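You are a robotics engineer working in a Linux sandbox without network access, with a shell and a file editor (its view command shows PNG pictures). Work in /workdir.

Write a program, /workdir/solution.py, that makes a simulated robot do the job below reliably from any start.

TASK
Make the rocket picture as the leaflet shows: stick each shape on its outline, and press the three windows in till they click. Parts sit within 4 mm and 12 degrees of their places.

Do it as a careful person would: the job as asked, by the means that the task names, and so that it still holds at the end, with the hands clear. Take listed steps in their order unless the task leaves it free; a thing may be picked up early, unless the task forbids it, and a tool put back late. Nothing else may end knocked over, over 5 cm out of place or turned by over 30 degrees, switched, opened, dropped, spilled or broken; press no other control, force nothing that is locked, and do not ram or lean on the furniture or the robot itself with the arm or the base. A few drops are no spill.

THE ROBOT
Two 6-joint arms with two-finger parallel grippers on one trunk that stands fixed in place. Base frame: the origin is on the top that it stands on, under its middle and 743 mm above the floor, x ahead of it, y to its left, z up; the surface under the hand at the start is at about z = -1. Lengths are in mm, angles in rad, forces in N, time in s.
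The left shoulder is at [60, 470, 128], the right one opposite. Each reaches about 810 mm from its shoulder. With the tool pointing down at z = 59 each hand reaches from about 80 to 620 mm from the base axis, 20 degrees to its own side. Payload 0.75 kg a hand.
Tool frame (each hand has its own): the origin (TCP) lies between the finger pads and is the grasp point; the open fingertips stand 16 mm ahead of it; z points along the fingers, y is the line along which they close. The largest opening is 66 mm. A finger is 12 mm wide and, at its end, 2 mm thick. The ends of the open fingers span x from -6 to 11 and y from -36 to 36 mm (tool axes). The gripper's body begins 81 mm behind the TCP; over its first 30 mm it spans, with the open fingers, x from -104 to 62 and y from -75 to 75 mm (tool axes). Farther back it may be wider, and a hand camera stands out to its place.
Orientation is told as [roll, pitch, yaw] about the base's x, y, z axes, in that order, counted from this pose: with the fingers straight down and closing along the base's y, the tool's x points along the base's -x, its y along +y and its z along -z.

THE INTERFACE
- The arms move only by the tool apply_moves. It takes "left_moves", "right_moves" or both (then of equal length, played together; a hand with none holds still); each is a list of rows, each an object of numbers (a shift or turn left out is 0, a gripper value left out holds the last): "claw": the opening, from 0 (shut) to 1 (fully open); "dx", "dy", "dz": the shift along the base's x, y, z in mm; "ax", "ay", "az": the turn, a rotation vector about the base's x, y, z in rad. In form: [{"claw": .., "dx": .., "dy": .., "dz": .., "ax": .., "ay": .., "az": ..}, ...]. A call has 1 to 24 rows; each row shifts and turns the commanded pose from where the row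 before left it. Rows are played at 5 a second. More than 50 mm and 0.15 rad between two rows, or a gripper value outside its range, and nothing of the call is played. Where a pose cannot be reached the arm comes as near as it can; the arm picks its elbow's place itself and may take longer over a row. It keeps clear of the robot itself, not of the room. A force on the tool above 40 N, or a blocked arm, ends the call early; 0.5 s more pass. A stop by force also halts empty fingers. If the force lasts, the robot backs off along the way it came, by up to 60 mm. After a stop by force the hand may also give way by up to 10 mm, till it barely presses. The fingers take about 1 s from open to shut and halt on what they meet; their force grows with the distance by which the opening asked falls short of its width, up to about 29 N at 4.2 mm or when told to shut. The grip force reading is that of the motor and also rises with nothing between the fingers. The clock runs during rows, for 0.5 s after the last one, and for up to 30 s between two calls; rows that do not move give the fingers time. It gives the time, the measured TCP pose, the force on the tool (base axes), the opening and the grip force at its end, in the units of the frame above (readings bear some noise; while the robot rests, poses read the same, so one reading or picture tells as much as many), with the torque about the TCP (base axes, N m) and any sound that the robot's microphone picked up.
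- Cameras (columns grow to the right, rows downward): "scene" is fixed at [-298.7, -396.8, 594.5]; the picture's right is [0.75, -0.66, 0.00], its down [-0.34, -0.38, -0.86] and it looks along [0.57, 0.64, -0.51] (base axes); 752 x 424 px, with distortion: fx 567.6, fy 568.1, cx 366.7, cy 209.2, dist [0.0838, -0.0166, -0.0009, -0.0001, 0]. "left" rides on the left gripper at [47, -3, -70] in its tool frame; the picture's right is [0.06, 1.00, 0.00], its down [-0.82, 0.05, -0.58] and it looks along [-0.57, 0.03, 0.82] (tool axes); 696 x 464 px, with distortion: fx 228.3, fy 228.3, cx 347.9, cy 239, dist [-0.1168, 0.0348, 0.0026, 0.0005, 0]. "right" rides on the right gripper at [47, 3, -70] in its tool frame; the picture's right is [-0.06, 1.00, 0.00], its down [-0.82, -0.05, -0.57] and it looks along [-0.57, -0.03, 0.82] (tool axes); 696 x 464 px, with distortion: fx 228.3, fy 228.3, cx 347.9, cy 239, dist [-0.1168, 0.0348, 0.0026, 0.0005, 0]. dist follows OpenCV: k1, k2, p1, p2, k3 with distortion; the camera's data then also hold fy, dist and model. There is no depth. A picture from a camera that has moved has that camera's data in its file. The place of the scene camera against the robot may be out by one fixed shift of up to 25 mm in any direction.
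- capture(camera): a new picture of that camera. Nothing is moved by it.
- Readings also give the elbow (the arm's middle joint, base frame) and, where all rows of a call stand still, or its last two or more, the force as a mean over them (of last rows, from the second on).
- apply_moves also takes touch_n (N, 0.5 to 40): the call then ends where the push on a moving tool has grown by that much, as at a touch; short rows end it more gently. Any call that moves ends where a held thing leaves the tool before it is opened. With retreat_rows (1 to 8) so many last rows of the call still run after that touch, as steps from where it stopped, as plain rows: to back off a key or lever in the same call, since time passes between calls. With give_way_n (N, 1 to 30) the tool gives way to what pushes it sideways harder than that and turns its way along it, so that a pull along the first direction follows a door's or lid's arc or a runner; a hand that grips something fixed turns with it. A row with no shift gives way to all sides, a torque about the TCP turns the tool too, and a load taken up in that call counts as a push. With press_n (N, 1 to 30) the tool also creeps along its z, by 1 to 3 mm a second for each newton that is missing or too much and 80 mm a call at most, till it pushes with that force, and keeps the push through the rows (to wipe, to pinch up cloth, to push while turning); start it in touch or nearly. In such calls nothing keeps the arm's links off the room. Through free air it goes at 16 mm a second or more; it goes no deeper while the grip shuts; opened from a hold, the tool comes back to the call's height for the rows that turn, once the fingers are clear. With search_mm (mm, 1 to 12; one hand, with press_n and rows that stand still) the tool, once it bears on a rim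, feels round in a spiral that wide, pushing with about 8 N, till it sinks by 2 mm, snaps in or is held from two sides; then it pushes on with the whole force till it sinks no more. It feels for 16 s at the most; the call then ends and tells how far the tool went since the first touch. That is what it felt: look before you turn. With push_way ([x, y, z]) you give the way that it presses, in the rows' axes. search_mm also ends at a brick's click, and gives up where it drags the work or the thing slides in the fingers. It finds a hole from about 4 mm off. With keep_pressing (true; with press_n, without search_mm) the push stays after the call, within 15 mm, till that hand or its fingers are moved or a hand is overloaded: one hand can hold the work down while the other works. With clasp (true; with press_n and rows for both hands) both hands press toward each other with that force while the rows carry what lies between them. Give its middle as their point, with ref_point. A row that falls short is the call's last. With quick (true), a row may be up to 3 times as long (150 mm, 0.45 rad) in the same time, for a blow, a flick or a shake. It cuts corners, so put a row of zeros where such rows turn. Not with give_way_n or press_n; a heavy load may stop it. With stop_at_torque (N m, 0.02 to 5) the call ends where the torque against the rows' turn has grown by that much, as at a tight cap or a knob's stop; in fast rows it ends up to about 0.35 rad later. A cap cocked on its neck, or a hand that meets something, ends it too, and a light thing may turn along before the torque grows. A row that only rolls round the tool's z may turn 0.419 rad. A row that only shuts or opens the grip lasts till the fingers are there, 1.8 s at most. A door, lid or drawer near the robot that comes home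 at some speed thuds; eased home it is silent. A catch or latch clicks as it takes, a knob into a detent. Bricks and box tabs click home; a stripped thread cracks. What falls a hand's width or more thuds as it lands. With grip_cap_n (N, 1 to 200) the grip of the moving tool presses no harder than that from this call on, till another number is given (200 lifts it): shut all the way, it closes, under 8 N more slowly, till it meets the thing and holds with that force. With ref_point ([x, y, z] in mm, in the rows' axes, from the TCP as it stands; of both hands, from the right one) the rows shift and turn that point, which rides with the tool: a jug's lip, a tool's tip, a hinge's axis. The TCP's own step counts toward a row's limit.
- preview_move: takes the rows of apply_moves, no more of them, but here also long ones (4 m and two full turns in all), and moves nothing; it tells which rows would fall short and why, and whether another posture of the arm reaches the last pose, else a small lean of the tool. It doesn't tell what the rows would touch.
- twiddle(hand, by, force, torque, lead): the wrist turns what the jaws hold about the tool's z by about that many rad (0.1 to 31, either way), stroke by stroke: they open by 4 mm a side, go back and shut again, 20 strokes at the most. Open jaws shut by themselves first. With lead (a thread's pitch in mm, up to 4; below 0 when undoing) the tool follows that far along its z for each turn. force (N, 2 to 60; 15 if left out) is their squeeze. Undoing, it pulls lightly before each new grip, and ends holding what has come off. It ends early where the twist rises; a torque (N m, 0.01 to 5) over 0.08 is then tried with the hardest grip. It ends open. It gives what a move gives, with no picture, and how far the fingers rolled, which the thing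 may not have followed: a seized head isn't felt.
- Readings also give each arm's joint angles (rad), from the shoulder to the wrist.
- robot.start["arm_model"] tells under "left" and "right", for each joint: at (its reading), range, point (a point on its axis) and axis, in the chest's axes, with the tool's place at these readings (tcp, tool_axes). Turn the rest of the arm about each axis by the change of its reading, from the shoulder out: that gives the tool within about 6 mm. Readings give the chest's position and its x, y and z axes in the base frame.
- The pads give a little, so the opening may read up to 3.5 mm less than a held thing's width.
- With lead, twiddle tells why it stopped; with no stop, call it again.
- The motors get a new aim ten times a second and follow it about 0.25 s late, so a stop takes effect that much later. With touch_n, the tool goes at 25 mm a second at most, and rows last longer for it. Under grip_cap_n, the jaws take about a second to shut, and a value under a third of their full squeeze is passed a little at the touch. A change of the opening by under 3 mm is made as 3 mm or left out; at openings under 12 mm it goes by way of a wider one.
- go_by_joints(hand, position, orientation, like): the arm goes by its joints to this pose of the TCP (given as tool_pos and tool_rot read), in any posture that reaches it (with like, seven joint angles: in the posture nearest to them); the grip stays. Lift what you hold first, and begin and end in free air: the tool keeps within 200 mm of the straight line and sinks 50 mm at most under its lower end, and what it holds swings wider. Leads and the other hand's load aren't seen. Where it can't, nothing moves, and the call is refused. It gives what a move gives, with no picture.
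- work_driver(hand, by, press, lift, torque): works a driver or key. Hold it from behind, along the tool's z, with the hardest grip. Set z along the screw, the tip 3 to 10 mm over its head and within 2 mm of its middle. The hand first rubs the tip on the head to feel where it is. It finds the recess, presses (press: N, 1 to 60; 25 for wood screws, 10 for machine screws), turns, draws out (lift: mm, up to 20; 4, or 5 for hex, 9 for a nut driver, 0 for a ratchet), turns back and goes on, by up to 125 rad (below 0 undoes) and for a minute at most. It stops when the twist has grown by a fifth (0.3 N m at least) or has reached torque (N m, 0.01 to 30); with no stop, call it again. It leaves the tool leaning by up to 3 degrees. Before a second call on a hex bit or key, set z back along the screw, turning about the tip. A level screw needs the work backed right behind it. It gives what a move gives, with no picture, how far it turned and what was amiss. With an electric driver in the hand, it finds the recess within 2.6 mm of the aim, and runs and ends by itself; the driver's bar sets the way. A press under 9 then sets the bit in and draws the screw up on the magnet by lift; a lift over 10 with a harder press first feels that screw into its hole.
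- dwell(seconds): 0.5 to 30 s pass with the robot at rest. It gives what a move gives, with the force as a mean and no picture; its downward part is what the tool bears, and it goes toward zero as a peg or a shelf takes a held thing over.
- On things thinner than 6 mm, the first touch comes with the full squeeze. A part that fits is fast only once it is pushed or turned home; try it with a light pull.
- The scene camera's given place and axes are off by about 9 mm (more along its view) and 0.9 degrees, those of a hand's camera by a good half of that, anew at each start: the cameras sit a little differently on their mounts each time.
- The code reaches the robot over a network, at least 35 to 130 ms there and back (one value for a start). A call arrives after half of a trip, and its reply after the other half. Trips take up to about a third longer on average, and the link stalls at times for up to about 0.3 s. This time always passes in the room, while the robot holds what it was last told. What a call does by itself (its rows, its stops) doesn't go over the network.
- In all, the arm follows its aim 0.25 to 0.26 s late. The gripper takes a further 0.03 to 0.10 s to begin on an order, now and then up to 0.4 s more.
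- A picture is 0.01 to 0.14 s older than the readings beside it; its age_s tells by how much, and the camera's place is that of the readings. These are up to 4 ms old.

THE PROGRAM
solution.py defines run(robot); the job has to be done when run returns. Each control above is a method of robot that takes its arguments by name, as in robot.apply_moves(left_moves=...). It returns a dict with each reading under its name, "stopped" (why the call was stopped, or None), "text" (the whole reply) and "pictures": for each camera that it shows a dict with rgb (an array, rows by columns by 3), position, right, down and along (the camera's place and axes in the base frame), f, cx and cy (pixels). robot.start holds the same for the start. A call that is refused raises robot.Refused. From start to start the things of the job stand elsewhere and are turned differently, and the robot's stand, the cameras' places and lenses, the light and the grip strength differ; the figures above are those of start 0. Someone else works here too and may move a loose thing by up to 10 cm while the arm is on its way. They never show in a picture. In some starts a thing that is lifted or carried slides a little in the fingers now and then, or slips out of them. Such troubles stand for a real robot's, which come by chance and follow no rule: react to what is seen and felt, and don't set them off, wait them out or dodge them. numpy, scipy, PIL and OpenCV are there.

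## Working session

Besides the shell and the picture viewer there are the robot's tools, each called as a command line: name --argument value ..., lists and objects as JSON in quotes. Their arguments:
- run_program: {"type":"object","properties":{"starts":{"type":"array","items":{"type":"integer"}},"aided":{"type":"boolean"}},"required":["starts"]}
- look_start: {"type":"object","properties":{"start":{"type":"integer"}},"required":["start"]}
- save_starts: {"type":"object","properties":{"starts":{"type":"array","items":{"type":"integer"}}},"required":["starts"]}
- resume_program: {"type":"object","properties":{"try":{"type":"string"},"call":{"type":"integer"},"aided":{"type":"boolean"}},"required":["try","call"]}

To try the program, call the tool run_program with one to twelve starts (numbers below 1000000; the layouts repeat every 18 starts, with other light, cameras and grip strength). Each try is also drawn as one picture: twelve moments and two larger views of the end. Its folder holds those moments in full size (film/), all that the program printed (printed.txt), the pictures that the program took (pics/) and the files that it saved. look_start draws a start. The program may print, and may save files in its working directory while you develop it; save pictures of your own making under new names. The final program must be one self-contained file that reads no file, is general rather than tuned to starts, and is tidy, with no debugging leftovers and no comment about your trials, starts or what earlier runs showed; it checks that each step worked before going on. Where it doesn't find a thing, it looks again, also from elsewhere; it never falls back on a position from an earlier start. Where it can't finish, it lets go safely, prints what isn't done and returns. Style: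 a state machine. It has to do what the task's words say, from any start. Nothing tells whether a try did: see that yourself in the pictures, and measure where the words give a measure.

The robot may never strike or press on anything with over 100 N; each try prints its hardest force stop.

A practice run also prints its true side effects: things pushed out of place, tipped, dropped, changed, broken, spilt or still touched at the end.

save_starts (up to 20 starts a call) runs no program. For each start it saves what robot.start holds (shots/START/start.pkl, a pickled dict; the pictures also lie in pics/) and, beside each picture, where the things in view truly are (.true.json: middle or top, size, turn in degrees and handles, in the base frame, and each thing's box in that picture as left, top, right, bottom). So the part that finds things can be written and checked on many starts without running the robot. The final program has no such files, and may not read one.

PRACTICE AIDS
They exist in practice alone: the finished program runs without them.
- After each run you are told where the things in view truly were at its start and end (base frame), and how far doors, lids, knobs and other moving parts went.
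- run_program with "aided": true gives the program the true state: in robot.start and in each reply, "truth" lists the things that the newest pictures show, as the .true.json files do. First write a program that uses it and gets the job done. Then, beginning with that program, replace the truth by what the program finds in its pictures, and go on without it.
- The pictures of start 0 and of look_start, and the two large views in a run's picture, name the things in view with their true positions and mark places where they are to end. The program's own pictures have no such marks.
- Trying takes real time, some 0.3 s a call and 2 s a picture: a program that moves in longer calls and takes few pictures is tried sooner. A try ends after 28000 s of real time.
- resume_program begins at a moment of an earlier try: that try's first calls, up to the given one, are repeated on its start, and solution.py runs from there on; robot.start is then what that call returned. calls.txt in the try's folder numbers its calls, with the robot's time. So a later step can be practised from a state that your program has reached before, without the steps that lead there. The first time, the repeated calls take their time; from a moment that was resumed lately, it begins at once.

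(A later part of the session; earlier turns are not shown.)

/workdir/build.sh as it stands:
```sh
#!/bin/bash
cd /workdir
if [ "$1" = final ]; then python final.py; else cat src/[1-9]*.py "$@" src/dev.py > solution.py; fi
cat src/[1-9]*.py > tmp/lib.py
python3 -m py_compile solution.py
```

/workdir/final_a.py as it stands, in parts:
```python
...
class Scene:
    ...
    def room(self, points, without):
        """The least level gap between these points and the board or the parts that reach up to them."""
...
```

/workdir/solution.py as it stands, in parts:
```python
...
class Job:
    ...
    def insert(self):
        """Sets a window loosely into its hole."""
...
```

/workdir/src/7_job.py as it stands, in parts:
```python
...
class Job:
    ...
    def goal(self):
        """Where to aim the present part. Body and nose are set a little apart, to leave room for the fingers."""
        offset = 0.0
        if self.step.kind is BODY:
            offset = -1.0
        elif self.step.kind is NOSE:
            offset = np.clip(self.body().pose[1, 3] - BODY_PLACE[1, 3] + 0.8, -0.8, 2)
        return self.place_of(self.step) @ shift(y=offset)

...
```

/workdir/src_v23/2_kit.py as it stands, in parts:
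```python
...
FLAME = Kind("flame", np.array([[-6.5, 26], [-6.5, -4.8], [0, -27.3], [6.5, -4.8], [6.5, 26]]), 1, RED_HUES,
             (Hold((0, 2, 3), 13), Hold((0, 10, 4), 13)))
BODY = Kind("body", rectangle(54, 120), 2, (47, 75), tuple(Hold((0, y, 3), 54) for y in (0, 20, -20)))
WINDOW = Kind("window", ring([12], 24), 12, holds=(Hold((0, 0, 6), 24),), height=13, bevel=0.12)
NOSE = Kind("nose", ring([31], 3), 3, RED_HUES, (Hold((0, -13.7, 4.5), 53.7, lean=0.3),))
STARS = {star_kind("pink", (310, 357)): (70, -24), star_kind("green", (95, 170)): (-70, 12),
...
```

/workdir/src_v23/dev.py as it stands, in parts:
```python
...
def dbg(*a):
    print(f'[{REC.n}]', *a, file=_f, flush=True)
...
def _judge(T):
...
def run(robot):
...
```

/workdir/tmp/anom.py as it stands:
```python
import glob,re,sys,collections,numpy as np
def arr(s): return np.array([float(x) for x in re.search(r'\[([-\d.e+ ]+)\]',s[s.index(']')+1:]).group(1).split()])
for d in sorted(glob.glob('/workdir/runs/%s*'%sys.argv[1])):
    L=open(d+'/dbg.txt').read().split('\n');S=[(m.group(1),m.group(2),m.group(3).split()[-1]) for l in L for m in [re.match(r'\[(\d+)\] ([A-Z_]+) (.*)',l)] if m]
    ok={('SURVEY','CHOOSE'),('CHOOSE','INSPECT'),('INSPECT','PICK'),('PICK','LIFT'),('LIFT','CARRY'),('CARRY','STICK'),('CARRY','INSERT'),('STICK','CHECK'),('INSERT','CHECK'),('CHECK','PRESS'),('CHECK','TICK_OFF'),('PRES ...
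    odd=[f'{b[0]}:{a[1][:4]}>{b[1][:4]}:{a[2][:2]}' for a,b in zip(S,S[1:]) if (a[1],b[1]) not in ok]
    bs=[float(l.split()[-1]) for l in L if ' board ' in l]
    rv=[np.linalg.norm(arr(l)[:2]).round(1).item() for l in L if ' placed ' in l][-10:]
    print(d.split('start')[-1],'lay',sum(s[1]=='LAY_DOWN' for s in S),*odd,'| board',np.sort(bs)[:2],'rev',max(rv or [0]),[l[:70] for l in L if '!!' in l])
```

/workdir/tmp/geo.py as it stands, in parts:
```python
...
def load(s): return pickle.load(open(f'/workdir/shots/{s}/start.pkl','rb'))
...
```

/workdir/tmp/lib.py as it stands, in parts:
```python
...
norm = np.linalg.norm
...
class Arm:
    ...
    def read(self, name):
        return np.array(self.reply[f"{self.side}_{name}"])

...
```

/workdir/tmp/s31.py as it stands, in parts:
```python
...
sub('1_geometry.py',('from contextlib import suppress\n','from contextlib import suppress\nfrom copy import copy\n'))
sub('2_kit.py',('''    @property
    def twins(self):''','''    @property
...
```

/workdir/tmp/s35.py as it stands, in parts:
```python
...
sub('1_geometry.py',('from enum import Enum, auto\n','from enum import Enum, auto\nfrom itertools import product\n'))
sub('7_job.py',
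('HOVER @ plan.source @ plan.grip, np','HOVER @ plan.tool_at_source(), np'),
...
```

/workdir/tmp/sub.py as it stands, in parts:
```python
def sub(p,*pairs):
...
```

run_program --starts '[66,67,70,71]' --aided true

```text
start 66: the program ran to its end; ended at 1560 s after 728 calls; force stops 0; side effects: none; picture: runs/042_start66/film.png
truly, at the start (base frame, mm): picture board middle [357.0, 52.0, 3.0], turned -89.0 degrees; rocket body middle [302.0, 278.0, 6.0], turned -29.0 degrees; nose cone middle [366.0, -201.0, 6.0], turned 53.0 degrees; flame shape middle [118.0, -74.0, 5.0], turned 132.0 degrees; flame shape middle [409.0, 308.0, 6.0], turned -123.0 degrees; flame shape middle [158.0, -256.0, 5.0], turned -109.0 degrees; flame shape middle [144.0, 91.0, 5.0], turned 157.0 degrees; star shape middle [254.0, -103.0, 6.0], turned 75.0 degrees; star shape middle [76.0, 77.0, 5.0], turned 131.0 degrees; star shape middle [230.0, -291.0, 6.0], turned -25.0 degrees; star shape middle [159.0, 321.0, 5.0], turned 173.0 degrees; window disc middle [121.0, -136.0, 6.0], turned 92.0 degrees; window disc middle [292.0, -208.0, 8.0], turned 42.0 degrees; window disc middle [450.0, -94.0, 8.0], turned 47.0 degrees; letter tile middle [333.0, -370.0, 27.0], turned -91.0 degrees; letter tile middle [248.0, -368.0, 27.0], turned -91.0 degrees
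truly, at the end (base frame, mm): picture board middle [356.0, 47.0, 3.0], turned -87.0 degrees; rocket body middle [362.0, 48.0, 10.0], turned 93.0 degrees; nose cone middle [440.0, 45.0, 10.0], turned 153.0 degrees; flame shape middle [277.0, 1.0, 10.0], turned -60.0 degrees; flame shape middle [271.0, 55.0, 10.0], turned -96.0 degrees; flame shape middle [272.0, 29.0, 10.0], turned -78.0 degrees; flame shape middle [272.0, 82.0, 10.0], turned -114.0 degrees; star shape middle [453.0, 121.0, 10.0], turned -87.0 degrees; star shape middle [426.0, -20.0, 10.0], turned -159.0 degrees; star shape middle [363.0, 119.0, 10.0], turned 58.0 degrees; star shape middle [337.0, -26.0, 10.0], turned -87.0 degrees; window disc middle [324.0, 46.0, 18.0], turned 65.0 degrees; window disc middle [362.0, 48.0, 18.0], turned -164.0 degrees; window disc middle [400.0, 49.0, 18.0], turned 167.0 degrees; letter tile middle [332.0, -432.0, 27.0], turned -91.0 degrees; letter tile middle [333.0, -370.0, 27.0], turned -91.0 degrees
Stopped in STICK: something lies on the outline
JUDGE 13/13 r2.1/0 n2.2/0 f1.7/0 f1.1/0 f0.1/0 f1.0/0 s1.2/0 s0.9/0 s0.6/1 s2.0/0 w2.1/15 w2.1/15 w2.0/15

start 67: the program ran to its end; ended at 1259 s after 570 calls; force stops 0; side effects: none; picture: runs/042_start67/film.png
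truly, at the start (base frame, mm): picture board middle [349.0, 56.0, 0.0], turned -89.0 degrees; rocket body middle [348.0, 249.0, 3.0], turned 26.0 degrees; nose cone middle [172.0, -147.0, 1.0], turned -81.0 degrees; flame shape middle [140.0, 186.0, 1.0], turned 44.0 degrees; flame shape middle [461.0, 268.0, 3.0], turned 145.0 degrees; flame shape middle [305.0, -307.0, 1.0], turned -11.0 degrees; flame shape middle [97.0, -31.0, 1.0], turned 82.0 degrees; star shape middle [411.0, -149.0, 3.0], turned 105.0 degrees; star shape middle [327.0, 371.0, 1.0], turned 146.0 degrees; star shape middle [263.0, -147.0, 3.0], turned 132.0 degrees; star shape middle [436.0, 348.0, 3.0], turned -91.0 degrees; window disc middle [175.0, 77.0, 3.0], turned 109.0 degrees; window disc middle [356.0, -154.0, 4.0], turned -155.0 degrees; window disc middle [431.0, -300.0, 3.0], turned -104.0 degrees; letter tile middle [337.0, -367.0, 23.0], turned -90.0 degrees; letter tile middle [252.0, -368.0, 23.0], turned -90.0 degrees
truly, at the end (base frame, mm): picture board middle [344.0, 55.0, 0.0], turned -89.0 degrees; rocket body middle [351.0, 55.0, 7.0], turned 90.0 degrees; nose cone middle [428.0, 49.0, 7.0], turned 151.0 degrees; flame shape middle [260.0, 67.0, 7.0], turned -97.0 degrees; flame shape middle [263.0, 94.0, 7.0], turned -115.0 degrees; flame shape middle [259.0, 41.0, 7.0], turned -81.0 degrees; flame shape middle [262.0, 15.0, 7.0], turned -63.0 degrees; star shape middle [442.0, 125.0, 7.0], turned -90.0 degrees; star shape middle [410.0, -11.0, 7.0], turned -18.0 degrees; star shape middle [354.0, 124.0, 7.0], turned 127.0 degrees; star shape middle [320.0, -14.0, 7.0], turned -17.0 degrees; window disc middle [313.0, 55.0, 14.0], turned 109.0 degrees; window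 disc middle [351.0, 55.0, 14.0], turned -144.0 degrees; window disc middle [389.0, 56.0, 14.0], turned 78.0 degrees; letter tile middle [337.0, -429.0, 23.0], turned -90.0 degrees; letter tile middle [337.0, -367.0, 23.0], turned -90.0 degrees
JUDGE 13/13 r1.0/1 n2.4/0 f0.9/1 f1.9/1 f1.2/1 f1.8/1 s0.7/1 s1.9/1 s0.7/0 s1.8/0 w1.1/14 w1.0/14 w1.0/14

start 70: the program ran to its end; ended at 1324 s after 596 calls; force stops 0; side effects: none; picture: runs/042_start70/film.png
truly, at the start (base frame, mm): picture board middle [288.0, 66.0, -1.0], turned -77.0 degrees; rocket body middle [-15.0, 268.0, 0.0], turned -12.0 degrees; nose cone middle [373.0, -106.0, 2.0], turned -154.0 degrees; flame shape middle [186.0, 277.0, 2.0], turned -145.0 degrees; flame shape middle [294.0, 280.0, 2.0], turned 51.0 degrees; flame shape middle [37.0, 129.0, 0.0], turned 56.0 degrees; flame shape middle [92.0, -97.0, 0.0], turned -116.0 degrees; star shape middle [342.0, -192.0, 2.0], turned -130.0 degrees; star shape middle [190.0, 184.0, 2.0], turned -39.0 degrees; star shape middle [236.0, -137.0, 2.0], turned -178.0 degrees; star shape middle [124.0, 283.0, 2.0], turned -161.0 degrees; window disc middle [392.0, -277.0, 2.0], turned -58.0 degrees; window disc middle [477.0, -169.0, 3.0], turned 70.0 degrees; window disc middle [73.0, 10.0, 2.0], turned -6.0 degrees; leaflet middle [561.0, 132.0, 128.0], turned -77.0 degrees; letter tile middle [285.0, -348.0, 22.0], turned -77.0 degrees
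truly, at the end (base frame, mm): picture board middle [286.0, 66.0, -1.0], turned -78.0 degrees; rocket body middle [293.0, 69.0, 6.0], turned 102.0 degrees; nose cone middle [369.0, 79.0, 6.0], turned 163.0 degrees; flame shape middle [199.0, 61.0, 6.0], turned -86.0 degrees; flame shape middle [206.0, 36.0, 6.0], turned -69.0 degrees; flame shape middle [214.0, 9.0, 6.0], turned -51.0 degrees; flame shape middle [196.0, 86.0, 6.0], turned -104.0 degrees; star shape middle [367.0, 155.0, 6.0], turned -6.0 degrees; star shape middle [366.0, 14.0, 6.0], turned -150.0 degrees; star shape middle [282.0, 137.0, 6.0], turned 66.0 degrees; star shape middle [278.0, -8.0, 6.0], turned -150.0 degrees; window disc middle [256.0, 61.0, 13.0], turned 163.0 degrees; window disc middle [293.0, 69.0, 13.0], turned 84.0 degrees; window disc middle [330.0, 77.0, 13.0], turned -112.0 degrees; letter tile middle [299.0, -408.0, 22.0], turned -77.0 degrees; letter tile middle [313.0, -468.0, 22.0], turned -77.0 degrees
JUDGE 13/13 r1.6/0 n3.1/1 f1.5/1 f0.9/0 f0.5/0 f2.7/1 s1.0/0 s2.4/0 s0.8/0 s1.0/0 w1.4/14 w1.6/14 w1.7/14

start 71: the program ran to its end; ended at 1301 s after 614 calls; force stops 0; side effects: none; picture: runs/042_start71/film.png
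truly, at the start (base frame, mm): picture board middle [336.0, 72.0, -2.0], turned -86.0 degrees; rocket body middle [307.0, 287.0, 1.0], turned 16.0 degrees; nose cone middle [454.0, -116.0, 1.0], turned 123.0 degrees; flame shape middle [179.0, 279.0, 1.0], turned -173.0 degrees; flame shape middle [396.0, 410.0, 0.0], turned 2.0 degrees; flame shape middle [289.0, -152.0, 1.0], turned 39.0 degrees; flame shape middle [128.0, -184.0, -1.0], turned 165.0 degrees; star shape middle [372.0, -89.0, 1.0], turned 163.0 degrees; star shape middle [312.0, 430.0, -1.0], turned -51.0 degrees; star shape middle [326.0, -237.0, 1.0], turned 31.0 degrees; star shape middle [205.0, 430.0, -1.0], turned 0.0 degrees; window disc middle [93.0, 57.0, 1.0], turned 123.0 degrees; window disc middle [134.0, 129.0, 1.0], turned -134.0 degrees; window disc middle [415.0, -198.0, 2.0], turned -21.0 degrees; letter tile middle [273.0, -337.0, 21.0], turned -86.0 degrees; letter tile middle [358.0, -330.0, 21.0], turned -86.0 degrees
truly, at the end (base frame, mm): picture board middle [331.0, 72.0, -2.0], turned -86.0 degrees; rocket body middle [338.0, 73.0, 5.0], turned 95.0 degrees; nose cone middle [414.0, 85.0, 5.0], turned 34.0 degrees; flame shape middle [244.0, 78.0, 5.0], turned -95.0 degrees; flame shape middle [251.0, 52.0, 5.0], turned -76.0 degrees; flame shape middle [253.0, 26.0, 5.0], turned -59.0 degrees; flame shape middle [249.0, 105.0, 5.0], turned -112.0 degrees; star shape middle [425.0, 147.0, 5.0], turned -86.0 degrees; star shape middle [401.0, 10.0, 5.0], turned 58.0 degrees; star shape middle [337.0, 139.0, 5.0], turned 131.0 degrees; star shape middle [312.0, 1.0, 5.0], turned 58.0 degrees; window disc middle [338.0, 73.0, 13.0], turned 39.0 degrees; window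 disc middle [300.0, 70.0, 13.0], turned -99.0 degrees; window disc middle [376.0, 76.0, 13.0], turned 105.0 degrees; letter tile middle [367.0, -454.0, 21.0], turned -86.0 degrees; letter tile middle [283.0, -460.0, 21.0], turned -86.0 degrees
Stopped in STICK: something lies on the outline
JUDGE 13/13 r1.1/1 n2.1/0 f2.3/0 f3.6/1 f1.2/0 f3.1/1 s0.8/0 s1.0/0 s2.5/1 s1.7/0 w1.1/15 w1.1/15 w1.2/15
```

```bash
cd /workdir && python tmp/anom.py 042; grep -E 'placed.*flame' runs/042_start71/dbg.txt | sed 's/  */ /g' | awk '{$2="";print}' | cut -c1-26 | paste -sd' '
```

```text
66 lay 2 95:CHEC>CHOO:fl 312:STIC>RECO:no 314:RECO>PUT_:no 316:PUT_>LAY_:no 322:LAY_>SEAR:no 353:SEAR>CHOO:no 427:CHEC>CHOO:st 507:REVI>CHOO:No 541:REVI>CHOO:No 566:REVI>CHOO:No 590:CHEC>CHOO:fl 627:REVI>CHOO:No 671:REVI>CHOO:No | board [0.84 0.87] rev 2.1 ['[312] !! stopped something lies on the outline']
67 lay 2 296:CHEC>CHOO:no 370:CHEC>CHOO:st 473:REVI>CHOO:No 511:REVI>CHOO:No 517:INSP>FIND:bo 519:FIND>LOOK:bo 521:LOOK>CHOO:bo | board [0.91 0.91] rev 2.1 []
70 lay 1 293:CHEC>CHOO:no 316:CHEC>CHOO:no 437:CHEC>CHOO:st 471:REVI>CHOO:No 508:REVI>CHOO:No 513:INSP>FIND:bo 516:FIND>LOOK:bo 518:LOOK>CHOO:bo 521:INSP>FIND:bo 523:FIND>LOOK:bo 525:LOOK>CHOO:bo 528:INSP>FIND:bo 531:FIND>LOOK:bo 533:LOOK>CHOO:bo 536:INSP>FIND:bo 538:FIND>LOOK:bo 540:LOOK>CHOO:bo | board [0.9  0.91] rev 2.0 []
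71 lay 3 60:INSP>CHOO:fl 297:STIC>RECO:no 299:RECO>PUT_:no 301:PUT_>LAY_:no 307:LAY_>SEAR:no 338:SEAR>CHOO:no 380:CHEC>CHOO:no 507:REVI>CHOO:No 540:REVI>CHOO:No 543:INSP>FIND:bo 546:FIND>LOOK:bo 549:LOOK>CHOO:bo 553:INSP>FIND:bo 555:FIND>LOOK:bo 558:LOOK>CHOO:bo 561:INSP>FIND:bo 564:FIND>LOOK:bo 567:LOOK>CHOO:bo | board [0.89 0.91] rev 2.7 ['[297] !! stopped something lies on the outline']
[54]  [ 0.73 -0.97 -0.01]  [84]  [-0.32 0.07 0.01] 0. [109]  [0.09 0.51 0.02] 0. [136]  [-1.17 0.57 -0.01]  [501]  [ 0.91 -1.84 0.01]  [503]  [0.68 2.63 0.01] 1. [505]  [-0.18 1.52 0. ] 0. [507]  [0.3 2.88 0.01] 0.8 [530]  [-0.26 0.66 0.01] 0 [532]  [ 0.96 -1.88 0.01]  [534]  [0.65 2.59 0.01] 1. [536]  [-0.21 1.46 0. ] 0. [538]  [-0.4 0.51 0.02] 0. [591]  [ 1.02 -1.98 0.01]  [593]  [0.64 2.65 0.01] 1. [595]  [-0.2 1.69 0. ] 0.3 [597]  [-0.21 0.42 0.02] 0
```

```bash
cd /workdir && cat > tmp/q68.py <<'E'
import pickle,sys,re,numpy as np
d=sys.argv[1]
log=pickle.load(open(d+'/log.pkl','rb'));st={}
for l in open(d+'/dbg.txt'):
    m=re.match(r'\[(\d+)\] ([A-Z_]+) (.*)',l)
    if m and m.group(2) in('STICK','PRESS','INSERT','LAY_DOWN','LIFT'): st[int(m.group(1))]=m.group(2)+' '+m.group(3)
known=[];n0=int(sys.argv[2])
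for e in log[n0:]:
    o=[]
    for t in e['r'].get('truth',[]):
        if t['name'][0] not in 'pfr': continue
        c=np.array(t['centre']);k=[x for x in known if x[0]==t['name'] and np.linalg.norm(x[1]-c)<9]
        if not k: known.append([t['name'],c,e['n']]);continue
        if abs(k[0][1]-c).max()>0: o.append(f"{t['name'][0]}{[id(x) for x in known].index(id(k[0]))}:{','.join(str(int(v)) for v in c-k[0][1])}")
        k[0][1:]=c,e['n']
    if o and e['n']<int(sys.argv[3]): s=max(k for k in st if k<e['n']);print(e['n'],st[s],'+%d'%(e['n']-s),*o)
E
timeout 100 python tmp/q68.py runs/042_start71 137 500 | tail -32
```

```text
152 STICK body +4 r8:0,1,-4 f5:-1,0,0
153 STICK body +5 r8:0,-1,0
177 INSERT window +6 p0:-1,0,0 r8:-1,1,0 f5:1,0,0
178 INSERT window +7 f5:-1,0,0
179 INSERT window +8 f2:-1,0,0 f4:0,1,0
188 PRESS window +5 f2:1,0,0 f4:0,-1,0
191 PRESS window +8 f5:1,0,0
192 PRESS window +9 r8:0,-1,0
213 INSERT window +10 p0:-1,0,0 r8:-1,1,0 f2:-1,0,0 f5:-1,0,0
215 INSERT window +12 p0:-1,1,0 r8:-1,0,0 f3:-1,0,0 f4:0,1,0
216 INSERT window +13 p0:1,0,0 r8:1,1,0 f2:1,1,0 f3:1,1,0 f4:1,0,0 f5:1,1,0
223 PRESS window +4 f3:0,-1,0 f5:0,-1,0
225 PRESS window +6 r8:1,0,0 f3:1,0,0
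226 PRESS window +7 r8:-1,0,0 f3:-1,0,0
243 INSERT window +3 p0:-1,-1,0 r8:-1,-2,0 f2:0,-1,0 f4:-1,0,0
245 INSERT window +5 r8:1,1,0 f2:0,1,0
259 PRESS window +10 p0:1,0,0
260 PRESS window +11 p0:-1,0,0
297 STICK nose +3 r8:-1,0,0
298 STICK nose +4 f5:-1,0,0
372 STICK nose +2 f2:-1,0,0 f3:-1,0,0
373 STICK nose +3 p0:-1,0,0 r8:-1,0,0 f4:-1,0,0
376 STICK nose +6 f5:-1,0,0
387 STICK nose +17 f2:0,-1,0
397 STICK nose +6 p0:-1,0,0 r8:-1,0,0 f2:-2,0,0 f3:-1,0,0 f4:-1,0,0 f5:-1,0,0
422 STICK pink star +6 f4:0,-1,0
423 STICK pink star +7 r8:0,-1,0
448 STICK green star +8 r8:0,1,0 f4:0,1,0
450 STICK green star +10 f2:1,1,0 f3:0,1,0
451 STICK green star +11 f3:0,-1,0
473 STICK blue star +6 f3:0,1,0
495 STICK gold star +6 p0:0,1,0 f2:-1,0,0 f5:0,1,0
```

```bash
cd /workdir && cat > tmp/q69.py <<'E'
import pickle,sys,re,glob,numpy as np
for d in sorted(sum([glob.glob('/workdir/runs/'+p) for p in sys.argv[1:]],[])):
    log=pickle.load(open(d+'/log.pkl','rb'));txt=open(d+'/dbg.txt').read()
    for m in re.finditer(r'\[(\d+)\] INSERT(.*?)\[(\d+)\] CHECK',txt,re.S):
        o=[];b0=None
        for n in range(int(m.group(1))+1,int(m.group(3))):
            T=log[n]['r'].get('truth',[]);b=[t for t in T if t['name'][0]=='p']
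            if not b: continue
            s='left' if 'left_moves' in log[n]['kw'] else 'right';p=np.array(log[n]['r'][s+'_tool_pos'])
            w=min((t for t in T if t['name'][0]=='w'),key=lambda t:np.linalg.norm(t['centre']-p));b=np.array(b[0]['centre'])
            o.append(('L' if f'[{n}]   lower' in txt else '')+str(int(w['centre'][2]-b[2]))+('*' if b0 is not None and (b!=b0).any() else ''));b0=b
        print(d[-2:],m.group(1),*o)
E
timeout 200 python tmp/q69.py 042_start71 040_start56 041_start63 041_start65 041_start61
```

```text
56 164 23 23 23 23 22 L18 L18 L18 16
56 198 23 23 23 L16* L15 L16 16
56 230 26 25 22 L26 23 L28 26 25 25 21 L27 L16* L16 L17 16
61 166 25 23 23 23 23 23 23 23 L17 L16 L16 16
61 202 24 24 22 L27 26 23 22 L29 27 24 L17 L17 L17 16
61 243 25 25 L17* L16 L16* 16*
63 154 25 25 25 L18 L15* L15 L16* 15
63 184 23 23 L15* L15 L15 15
63 212 22 22 22 22 21 22 21 L18* L15* L15 L15 15
65 154 23 22 22 22 22 22 22 L16* L15 L16* 15
65 187 25 23 23 23 23 L16* L15 L16 15
65 219 22 24 24 26 26 L15* L15 L16 15
71 171 25 25 25 25 L18 L16* L16 L16 16
71 203 24 23 23 21 L26 25 25 25 25 L16* L16 L16* 16*
71 240 23 23 L16* L16 L16 16
```

```bash
cd /workdir && grep -B12 '!! stopped' runs/041_start65/dbg.txt runs/042_start{66,71}/dbg.txt -h | grep -E 'grip|held' | sed 's/  */ /g'; cat > tmp/p1.py <<'E'
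from sub import sub
sub('7_job.py',
 ('''Body and nose are set a little apart, to leave room for the fingers."""
        offset = 0.0
        if self.step.kind is BODY:
            offset = -1.0
        elif self.step.kind is NOSE:''','''Flames, body and nose are set a little apart, to leave the fingers room."""
        offset = {FLAME: -0.6, BODY: -1.2}.get(self.step.kind, 0.0)
        if self.step.kind is NOSE:'''),
 ('BODY_PLACE[1, 3] + 0.8, -0.8, 2)','BODY_PLACE[1, 3] + 1.1, -0.8, 2)'))
sub('2_kit.py',('(0, -13.7, 4.5)','(0, -13.3, 4.5)'))
E
(cd tmp && python p1.py); ./build.sh final; awk 'length>120{print FNR": "$0}' solution.py; rm -rf src_v24; cp -r src src_v24; cp solution.py final_a.py; md5sum solution.py
```

```text
[256] held [-0.03 0.19 0.66 -0. 0.07 -0.11] 75 1.0 52.5
[307] held [ 0.29 0.2 0.32 -0.3 0.27 -0.69] 71 0.95 52.5
[290] grip 52.4 19.1 0.3
[294] held [ 0.41 0.21 0.7 0.12 0.01 -1.33] 67 0.89 52.4
fad9b7f7ae5b9b5a72008c87c3cfd1f2  solution.py
```

run_program --starts '[100,101,102,103,104,105]'

```text
start 100: the program ran to its end; ended at 914 s after 438 calls; force stops 0; side effects: none; picture: runs/043_start100/film.png
truly, at the start (base frame, mm): picture board middle [222.0, 104.0, -1.0], turned 87.0 degrees; rocket body middle [258.0, 414.0, 1.0], turned -100.0 degrees; nose cone middle [406.0, 6.0, 2.0], turned -71.0 degrees; flame shape middle [370.0, 346.0, 2.0], turned 114.0 degrees; flame shape middle [464.0, 296.0, 2.0], turned -41.0 degrees; flame shape middle [216.0, -53.0, 2.0], turned -46.0 degrees; flame shape middle [446.0, -111.0, 2.0], turned 55.0 degrees; star shape middle [311.0, -70.0, 2.0], turned 122.0 degrees; star shape middle [234.0, 271.0, 2.0], turned -21.0 degrees; star shape middle [81.0,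 -78.0, 1.0], turned -116.0 degrees; star shape middle [393.0, 279.0, 2.0], turned 155.0 degrees; window disc middle [368.0, -163.0, 4.0], turned 148.0 degrees; window disc middle [412.0, -175.0, 4.0], turned 176.0 degrees; window disc middle [405.0, 151.0, 4.0], turned -87.0 degrees; leaflet middle [600.0, 9.0, 129.0], turned -91.0 degrees; letter tile middle [308.0, -366.0, 23.0], turned -91.0 degrees
truly, at the end (base frame, mm): picture board middle [220.0, 102.0, -1.0], turned 87.0 degrees; rocket body middle [214.0, 102.0, 6.0], turned -92.0 degrees; nose cone middle [138.0, 113.0, 6.0], turned -31.0 degrees; flame shape middle [304.0, 85.0, 6.0], turned 79.0 degrees; flame shape middle [301.0, 58.0, 6.0], turned 61.0 degrees; flame shape middle [306.0, 111.0, 6.0], turned 96.0 degrees; flame shape middle [303.0, 138.0, 6.0], turned 114.0 degrees; star shape middle [118.0, 36.0, 6.0], turned 159.0 degrees; star shape middle [159.0, 174.0, 6.0], turned -57.0 degrees; star shape middle [204.0, 31.0, 6.0], turned 160.0 degrees; star shape middle [247.0, 168.0, 6.0], turned 159.0 degrees; window disc middle [176.0, 104.0, 14.0], turned 165.0 degrees; window disc middle [214.0, 102.0, 14.0], turned -127.0 degrees; window disc middle [252.0, 101.0, 14.0], turned -89.0 degrees; letter tile middle [307.0, -428.0, 23.0], turned -91.0 degrees; letter tile middle [306.0, -490.0, 23.0], turned -91.0 degrees
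Stopped in STICK: something lies on the outline

start 101: the program ran to its end; ended at 1010 s after 460 calls; force stops 0; side effects: none; picture: runs/043_start101/film.png
truly, at the start (base frame, mm): picture board middle [329.0, 39.0, -2.0], turned -91.0 degrees; rocket body middle [344.0, 272.0, 1.0], turned -178.0 degrees; nose cone middle [368.0, -196.0, 1.0], turned -169.0 degrees; flame shape middle [237.0, 306.0, 1.0], turned -54.0 degrees; flame shape middle [447.0, 267.0, 1.0], turned -22.0 degrees; flame shape middle [115.0, -97.0, 0.0], turned -12.0 degrees; flame shape middle [141.0, 28.0, 0.0], turned -36.0 degrees; star shape middle [417.0, -110.0, 1.0], turned 118.0 degrees; star shape middle [135.0, -172.0, 0.0], turned -124.0 degrees; star shape middle [276.0, 208.0, 1.0], turned -73.0 degrees; window disc middle [117.0, -31.0, 1.0], turned 131.0 degrees; window disc middle [122.0, 107.0, 1.0], turned 106.0 degrees; window disc middle [270.0, -104.0, 3.0], turned -119.0 degrees; leaflet middle [597.0, -2.0, 127.0], turned -91.0 degrees; letter tile middle [311.0, -364.0, 22.0], turned -91.0 degrees; letter tile middle [226.0, -362.0, 22.0], turned -91.0 degrees
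truly, at the end (base frame, mm): picture board middle [325.0, 43.0, -2.0], turned -92.0 degrees; rocket body middle [333.0, 41.0, 5.0], turned -91.0 degrees; nose cone middle [420.0, 40.0, 5.0], turned -91.0 degrees; flame shape middle [241.0, 58.0, 5.0], turned -100.0 degrees; flame shape middle [241.0, 4.0, 5.0], turned -65.0 degrees; flame shape middle [245.0, 83.0, 5.0], turned -118.0 degrees; flame shape middle [239.0, 31.0, 5.0], turned -82.0 degrees; star shape middle [425.0, 106.0, 5.0], turned -163.0 degrees; star shape middle [390.0, -27.0, 5.0], turned -92.0 degrees; star shape middle [337.0, 112.0, 5.0], turned 124.0 degrees; star shape middle [299.0, -24.0, 5.0], turned -20.0 degrees; window disc middle [333.0, 40.0, 13.0], turned 129.0 degrees; window disc middle [295.0, 41.0, 13.0], turned 105.0 degrees; window disc middle [371.0, 40.0, 13.0], turned -120.0 degrees; letter tile middle [309.0, -426.0, 22.0], turned -91.0 degrees; letter tile middle [308.0, -488.0, 22.0], turned -91.0 degrees

start 102: the program ran to its end; ended at 933 s after 426 calls; force stops 0; side effects: none; picture: runs/043_start102/film.png
truly, at the start (base frame, mm): picture board middle [357.0, 52.0, 1.0], turned -89.0 degrees; rocket body middle [302.0, 278.0, 4.0], turned -29.0 degrees; nose cone middle [366.0, -201.0, 4.0], turned 53.0 degrees; flame shape middle [118.0, -74.0, 3.0], turned 132.0 degrees; flame shape middle [409.0, 308.0, 4.0], turned -123.0 degrees; flame shape middle [158.0, -256.0, 3.0], turned -109.0 degrees; flame shape middle [144.0, 91.0, 3.0], turned 157.0 degrees; star shape middle [254.0, -103.0, 4.0], turned 75.0 degrees; star shape middle [76.0, 77.0, 3.0], turned 131.0 degrees; star shape middle [230.0, -291.0, 4.0], turned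 -25.0 degrees; star shape middle [159.0, 321.0, 3.0], turned 173.0 degrees; window disc middle [121.0, -136.0, 4.0], turned 92.0 degrees; window disc middle [292.0, -208.0, 6.0], turned 42.0 degrees; window disc middle [450.0, -94.0, 6.0], turned 47.0 degrees; letter tile middle [333.0, -370.0, 25.0], turned -91.0 degrees; leaflet middle [618.0, 66.0, 130.0], turned -90.0 degrees
truly, at the end (base frame, mm): picture board middle [355.0, 51.0, 1.0], turned -89.0 degrees; rocket body middle [361.0, 51.0, 8.0], turned 91.0 degrees; nose cone middle [449.0, 54.0, 8.0], turned -89.0 degrees; flame shape middle [273.0, 9.0, 8.0], turned -62.0 degrees; flame shape middle [269.0, 64.0, 8.0], turned -98.0 degrees; flame shape middle [268.0, 35.0, 8.0], turned -81.0 degrees; flame shape middle [270.0, 90.0, 8.0], turned -115.0 degrees; star shape middle [452.0, 122.0, 8.0], turned -88.0 degrees; star shape middle [422.0, -17.0, 8.0], turned -161.0 degrees; star shape middle [364.0, 122.0, 8.0], turned 56.0 degrees; star shape middle [334.0, -20.0, 8.0], turned -89.0 degrees; window disc middle [323.0, 50.0, 16.0], turned 65.0 degrees; window disc middle [361.0, 51.0, 16.0], turned 72.0 degrees; window disc middle [399.0, 52.0, 16.0], turned 140.0 degrees; letter tile middle [332.0, -432.0, 25.0], turned -91.0 degrees; letter tile middle [333.0, -370.0, 25.0], turned -91.0 degrees

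start 103: the program ran to its end; ended at 1360 s after 597 calls; force stops 0; side effects: none; picture: runs/043_start103/film.png
truly, at the start (base frame, mm): picture board middle [349.0, 56.0, -2.0], turned -89.0 degrees; rocket body middle [348.0, 249.0, 1.0], turned 26.0 degrees; nose cone middle [172.0, -147.0, -1.0], turned -81.0 degrees; flame shape middle [140.0, 186.0, -1.0], turned 44.0 degrees; flame shape middle [461.0, 268.0, 1.0], turned 145.0 degrees; flame shape middle [305.0, -307.0, -1.0], turned -11.0 degrees; flame shape middle [97.0, -31.0, -1.0], turned 82.0 degrees; star shape middle [411.0, -149.0, 1.0], turned 105.0 degrees; star shape middle [327.0, 371.0, -1.0], turned 146.0 degrees; star shape middle [263.0, -147.0, 1.0], turned 132.0 degrees; star shape middle [436.0, 348.0, 1.0], turned -91.0 degrees; window disc middle [175.0, 77.0, 1.0], turned 109.0 degrees; window disc middle [356.0, -154.0, 2.0], turned -155.0 degrees; window disc middle [431.0, -300.0, 1.0], turned -104.0 degrees; letter tile middle [337.0, -367.0, 21.0], turned -90.0 degrees; letter tile middle [252.0, -368.0, 21.0], turned -90.0 degrees
truly, at the end (base frame, mm): picture board middle [348.0, 53.0, -2.0], turned -88.0 degrees; rocket body middle [357.0, 53.0, 5.0], turned 92.0 degrees; nose cone middle [431.0, 50.0, 5.0], turned 152.0 degrees; flame shape middle [263.0, 64.0, 5.0], turned -97.0 degrees; flame shape middle [266.0, 90.0, 5.0], turned -115.0 degrees; flame shape middle [263.0, 38.0, 5.0], turned -80.0 degrees; flame shape middle [267.0, 9.0, 5.0], turned -61.0 degrees; star shape middle [446.0, 125.0, 5.0], turned -88.0 degrees; star shape middle [417.0, -11.0, 5.0], turned -16.0 degrees; star shape middle [355.0, 123.0, 5.0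], turned 127.0 degrees; star shape middle [327.0, -17.0, 5.0], turned -88.0 degrees; window disc middle [319.0, 52.0, 12.0], turned 111.0 degrees; window disc middle [357.0, 53.0, 12.0], turned 58.0 degrees; window disc middle [395.0, 54.0, 12.0], turned 18.0 degrees; letter tile middle [337.0, -429.0, 21.0], turned -90.0 degrees; letter tile middle [337.0, -367.0, 21.0], turned -90.0 degrees

start 104: the program ran to its end; ended at 951 s after 432 calls; force stops 0; side effects: none; picture: runs/043_start104/film.png
truly, at the start (base frame, mm): picture board middle [326.0, 66.0, -2.0], turned -94.0 degrees; rocket body middle [338.0, 256.0, 1.0], turned -81.0 degrees; nose cone middle [215.0, -231.0, 1.0], turned 59.0 degrees; flame shape middle [47.0, 241.0, 0.0], turned -25.0 degrees; flame shape middle [435.0, 211.0, 1.0], turned 13.0 degrees; flame shape middle [119.0, -64.0, 0.0], turned -62.0 degrees; flame shape middle [76.0, 148.0, 0.0], turned -52.0 degrees; star shape middle [305.0, -149.0, 1.0], turned -16.0 degrees; star shape middle [227.0, 270.0, 1.0], turned -43.0 degrees; star shape middle [188.0, -159.0, 1.0], turned -15.0 degrees; star shape middle [109.0, 58.0, 0.0], turned 106.0 degrees; window disc middle [280.0, -274.0, 1.0], turned -97.0 degrees; window disc middle [221.0, -56.0, 3.0], turned -61.0 degrees; window disc middle [296.0, -97.0, 3.0], turned -23.0 degrees; leaflet middle [576.0, 25.0, 127.0], turned -92.0 degrees; letter tile middle [281.0, -331.0, 22.0], turned -93.0 degrees
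truly, at the end (base frame, mm): picture board middle [324.0, 71.0, -2.0], turned -94.0 degrees; rocket body middle [330.0, 70.0, 5.0], turned -94.0 degrees; nose cone middle [407.0, 71.0, 5.0], turned 26.0 degrees; flame shape middle [240.0, 91.0, 5.0], turned -103.0 degrees; flame shape middle [241.0, 38.0, 5.0], turned -68.0 degrees; flame shape middle [246.0, 117.0, 5.0], turned -121.0 degrees; flame shape middle [238.0, 64.0, 5.0], turned -85.0 degrees; star shape middle [423.0, 135.0, 5.0], turned 50.0 degrees; star shape middle [383.0, -2.0, 5.0], turned 122.0 degrees; star shape middle [339.0, 141.0, 5.0], turned 49.0 degrees; star shape middle [295.0, 0.0, 5.0], turned -166.0 degrees; window disc middle [368.0, 67.0, 13.0], turned 108.0 degrees; window disc middle [293.0, 73.0, 13.0], turned -67.0 degrees; window disc middle [330.0, 70.0, 13.0], turned -27.0 degrees; letter tile middle [362.0, -428.0, 22.0], turned -93.0 degrees; letter tile middle [275.0, -455.0, 22.0], turned -93.0 degrees

start 105: the program ran to its end; ended at 1089 s after 486 calls; force stops 0; side effects: none; picture: runs/043_start105/film.png
truly, at the start (base frame, mm): picture board middle [319.0, 42.0, 3.0], turned -76.0 degrees; rocket body middle [333.0, 231.0, 6.0], turned -51.0 degrees; nose cone middle [398.0, -119.0, 6.0], turned -163.0 degrees; flame shape middle [162.0, 277.0, 6.0], turned 57.0 degrees; flame shape middle [225.0, 455.0, 4.0], turned -23.0 degrees; flame shape middle [115.0, -82.0, 4.0], turned 126.0 degrees; flame shape middle [98.0, 35.0, 4.0], turned 94.0 degrees; star shape middle [315.0, -105.0, 6.0], turned 8.0 degrees; star shape middle [233.0, 322.0, 6.0], turned -133.0 degrees; star shape middle [166.0, -133.0, 4.0], turned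 -51.0 degrees; star shape middle [87.0, 238.0, 4.0], turned -20.0 degrees; window disc middle [265.0, -228.0, 7.0], turned -156.0 degrees; window disc middle [253.0, -145.0, 7.0], turned -77.0 degrees; window disc middle [319.0, -218.0, 7.0], turned -1.0 degrees; letter tile middle [380.0, -319.0, 26.0], turned -80.0 degrees; letter tile middle [296.0, -334.0, 26.0], turned -80.0 degrees
truly, at the end (base frame, mm): picture board middle [329.0, 36.0, 3.0], turned -77.0 degrees; rocket body middle [336.0, 36.0, 10.0], turned -77.0 degrees; nose cone middle [408.0, 60.0, 10.0], turned 43.0 degrees; flame shape middle [242.0, 30.0, 10.0], turned -86.0 degrees; flame shape middle [256.0, -23.0, 10.0], turned -50.0 degrees; flame shape middle [248.0, 3.0, 10.0], turned -69.0 degrees; flame shape middle [239.0, 54.0, 10.0], turned -104.0 degrees; star shape middle [407.0, 125.0, 10.0], turned 67.0 degrees; star shape middle [406.0, -16.0, 10.0], turned 67.0 degrees; star shape middle [325.0, 105.0, 10.0], turned -149.0 degrees; star shape middle [319.0, -40.0, 10.0], turned 138.0 degrees; window disc middle [336.0, 36.0, 17.0], turned -23.0 degrees; window disc middle [299.0, 27.0, 17.0], turned -61.0 degrees; window disc middle [373.0, 45.0, 17.0], turned 50.0 degrees; letter tile middle [318.0, -456.0, 26.0], turned -80.0 degrees; letter tile middle [307.0, -395.0, 26.0], turned -80.0 degrees
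Stopped in STICK: stopped in row 7 (left hand): the held thing left the tool; the commanded pose is now the measured one
```

```bash
cd /workdir && md5sum solution.py final_a.py && wc -l solution.py && sed -n 1,200p src/dev.py
```

```text
fad9b7f7ae5b9b5a72008c87c3cfd1f2  solution.py
fad9b7f7ae5b9b5a72008c87c3cfd1f2  final_a.py
1791 solution.py


# ---- dev wrapper
import pickle as _pk, threading as _th, os as _os, time as _tm, traceback as _tb
np.set_printoptions(precision=2, suppress=True, linewidth=200)
class _Rec:
    def __init__(s, robot):
        s._r = robot; s.start = robot.start; s.Refused = robot.Refused; s.n = 0
        s.log = [dict(n=0, call='start', kw={}, r=s._strip(robot.start))]
    def _strip(s, r):
        r = dict(r)
        r['pictures'] = {c: {k: v for k, v in p.items() if k != 'rgb'} for c, p in r.get('pictures', {}).items()}
        return r
    def __getattr__(s, name):
        def f(**kw):
            r = getattr(s._r, name)(**kw); s.n += 1
            s.log.append(dict(n=s.n, call=name, kw=kw, r=s._strip(r)))
            ex = {k: v for k, v in r.items() if not k.startswith(('left_', 'right_', 'chest', 'left joints', 'right joints')) and k not in ('time', 'text', 'pictures', 'truth') and v}
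            if ex: dbg('  >>', ex)
            for c, p in r.get('pictures', {}).items():
                p['n'] = s.n; s.log[-1]['png'] = cv2.imencode('.png', p['rgb'])[1]
            return r
        return f
_run = run
_f = None
def dbg(*a):
    print(f'[{REC.n}]', *a, file=_f, flush=True)
def dbg_cal(job):
    _pk.dump(dict({a.side: (a.mount, a.zero, a.gains) for a in job.arms}, board=job.scene.board), open('cal.pkl', 'wb'))
    dbg([(p.kind.name, p.pose[:2, 3].round().tolist(), round(float(p.score), 1)) for p in job.scene.loose])
def _judge(T):
    b = [t for t in T if 'board' in t[0]][0]; B = shift(*b[1:4]) @ turn(z=np.radians(b[4])); o = []; ok = 0
    for t in T:
        r = inv(B) @ shift(*t[1:4]) @ turn(z=np.radians(t[4])); c = t[0][0]; r = r @ shift(y={'s': -1.81, 'n': -7.75}.get(c, 0))
        G = {'r': [BODY_PLACE], 'n': [shift(y=85.5)], 'f': [p for _, p in OUTLINES[:4]], 's': [shift(*p) for p in STARS.values()], 'w': [shift(y=8 + y) for y in SOCKETS]}.get(c)
        if not G: continue
        g = min(G, key=lambda g: apart(g, r)); e = apart(g, r); a = np.degrees(abs(wrapped(heading(r) - heading(g), 2 * np.pi / {'r': 2, 'n': 3, 's': 5, 'w': 1e6}.get(c, 1))))
        good = e < 4 and a < 12 and (13 <= r[2, 3] <= 15.1 if c == 'w' else 6 <= r[2, 3] <= 8); ok += good
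        o.append(f"{c}{e:.1f}/{(r[2, 3] if c == 'w' else a):.0f}{'' if good else '!!'}")
    return f'JUDGE {ok}/13 ' + ' '.join(o)
def run(robot):
    global REC, _f
    import _thread
    for sec, fn in ((LIMIT, _thread.interrupt_main), (LIMIT + 60, lambda: _os._exit(1))):
        t = _th.Timer(sec, fn); t.daemon = True; t.start()
    REC = _Rec(robot); _f = open('dbg.txt', 'w'); t0 = _tm.time()
    try: _run(REC)
    except BaseException: print(_tb.format_exc()[-900:])
    finally:
        if 'truth' in robot.start:
            T = robot.capture(camera='scene')['truth']; _pk.dump(T, open('end.pkl', 'wb')); print(_judge([(t['name'], *t['centre'], t['yaw']) for t in T]))
        dbg('real', round(_tm.time() - t0), 'cpu', round(_tm.process_time())); _pk.dump(REC.log, open('log.pkl', 'wb'))
LIMIT = globals().get('LIMIT', 2400)
```

```bash
cd /workdir && ls runs | tail -20 && ls runs/043* | head -60
```

```text
040_start56
040_start57
040_start58
040_start59
041_start60
041_start61
041_start62
041_start63
041_start64
041_start65
042_start66
042_start67
042_start70
042_start71
043_start100
043_start101
043_start102
043_start103
043_start104
043_start105
runs/043_start100:
calls.txt
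film
film.png
pics
printed.txt
solution.py

runs/043_start101:
calls.txt
film
film.png
pics
printed.txt
solution.py

runs/043_start102:
calls.txt
film
film.png
pics
printed.txt
solution.py

runs/043_start103:
calls.txt
film
film.png
pics
printed.txt
solution.py

runs/043_start104:
calls.txt
film
film.png
pics
printed.txt
solution.py

runs/043_start105:
calls.txt
film
film.png
pics
printed.txt
solution.py
```

```bash
cd /workdir && cat > tmp/judge_final.py <<'EOF'
import sys, numpy as np
sys.path.insert(0, '/workdir')
from solution import *
src = open('/workdir/src/dev.py').read()
exec(src[src.index('def _judge'):src.index('def run(robot)')])
def parse(line):
    names = ['picture board', 'r', 'n', 'f', 's', 'w']
    T = []
    for n, grp in zip(names, line.split(';')):
        for item in grp.split():
            v = [float(x) for x in item.split(',')]
            T.append((n, *(v + [0])[:4]))
    return T
for line in open('/workdir/tmp/final_truths.txt'):
    if not line.strip(): continue
    k, rest = line.split(':')
    T = parse(rest)
    print(k, len(T) - 1, _judge(T))
EOF
cat > tmp/final_truths.txt <<'EOF'
100: 220,102,-1,87; 214,102,6,-92; 138,113,6,-31; 304,85,6,79 301,58,6,61 306,111,6,96 303,138,6,114; 118,36,6,159 159,174,6,-57 204,31,6,160 247,168,6,159; 176,104,14 214,102,14 252,101,14
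101: 325,43,-2,-92; 333,41,5,-91; 420,40,5,-91; 241,58,5,-100 241,4,5,-65 245,83,5,-118 239,31,5,-82; 425,106,5,-163 390,-27,5,-92 337,112,5,124 299,-24,5,-20; 333,40,13 295,41,13 371,40,13
102: 355,51,1,-89; 361,51,8,91; 449,54,8,-89; 273,9,8,-62 269,64,8,-98 268,35,8,-81 270,90,8,-115; 452,122,8,-88 422,-17,8,-161 364,122,8,56 334,-20,8,-89; 323,50,16 361,51,16 399,52,16
103: 348,53,-2,-88; 357,53,5,92; 431,50,5,152; 263,64,5,-97 266,90,5,-115 263,38,5,-80 267,9,5,-61; 446,125,5,-88 417,-11,5,-16 355,123,5,127 327,-17,5,-88; 319,52,12 357,53,12 395,54,12
104: 324,71,-2,-94; 330,70,5,-94; 407,71,5,26; 240,91,5,-103 241,38,5,-68 246,117,5,-121 238,64,5,-85; 423,135,5,50 383,-2,5,122 339,141,5,49 295,0,5,-166; 368,67,13 293,73,13 330,70,13
105: 329,36,3,-77; 336,36,10,-77; 408,60,10,43; 242,30,10,-86 256,-23,10,-50 248,3,10,-69 239,54,10,-104; 407,125,10,67 406,-16,10,67 325,105,10,-149 319,-40,10,138; 336,36,17 299,27,17 373,45,17
EOF
timeout 60 python tmp/judge_final.py
```

```text
100 13 JUDGE 13/13 r2.0/1 n0.6/2 f1.0/1 f1.2/1 f0.7/0 f1.2/0 s1.5/0 s0.4/0 s0.3/1 s1.0/0 w2.0/15 w2.0/15 w2.1/15
101 13 JUDGE 13/13 r1.7/1 n1.8/1 f1.5/1 f1.7/0 f3.2/1 f1.7/1 s0.9/1 s0.5/0 s1.0/0 s0.5/0 w2.7/15 w3.0/15 w1.4/15
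102 13 JUDGE 13/13 r2.0/0 n1.6/0 f0.6/0 f1.4/0 f2.7/1 f2.1/1 s2.0/1 s0.9/0 s0.3/1 s0.6/0 w2.1/15 w2.0/15 w2.0/15
103 13 JUDGE 13/13 r1.0/0 n1.5/0 f0.4/0 f1.6/0 f1.7/1 f0.9/0 s0.8/0 s0.2/0 s1.3/1 s1.5/0 w1.0/14 w1.0/14 w1.2/14
104 13 JUDGE 13/13 r2.0/0 n1.5/0 f0.7/0 f2.3/1 f1.2/0 f0.9/0 s2.8/0 s0.7/0 s0.5/1 s1.2/0 w2.0/15 w1.1/15 w2.0/15
105 13 JUDGE 13/13 r2.0/0 n1.3/0 f1.4/0 f2.4/0 f1.7/1 f2.9/0 s0.5/0 s1.6/0 s0.9/0 s1.6/1 w2.0/14 w2.4/14 w1.6/14
```

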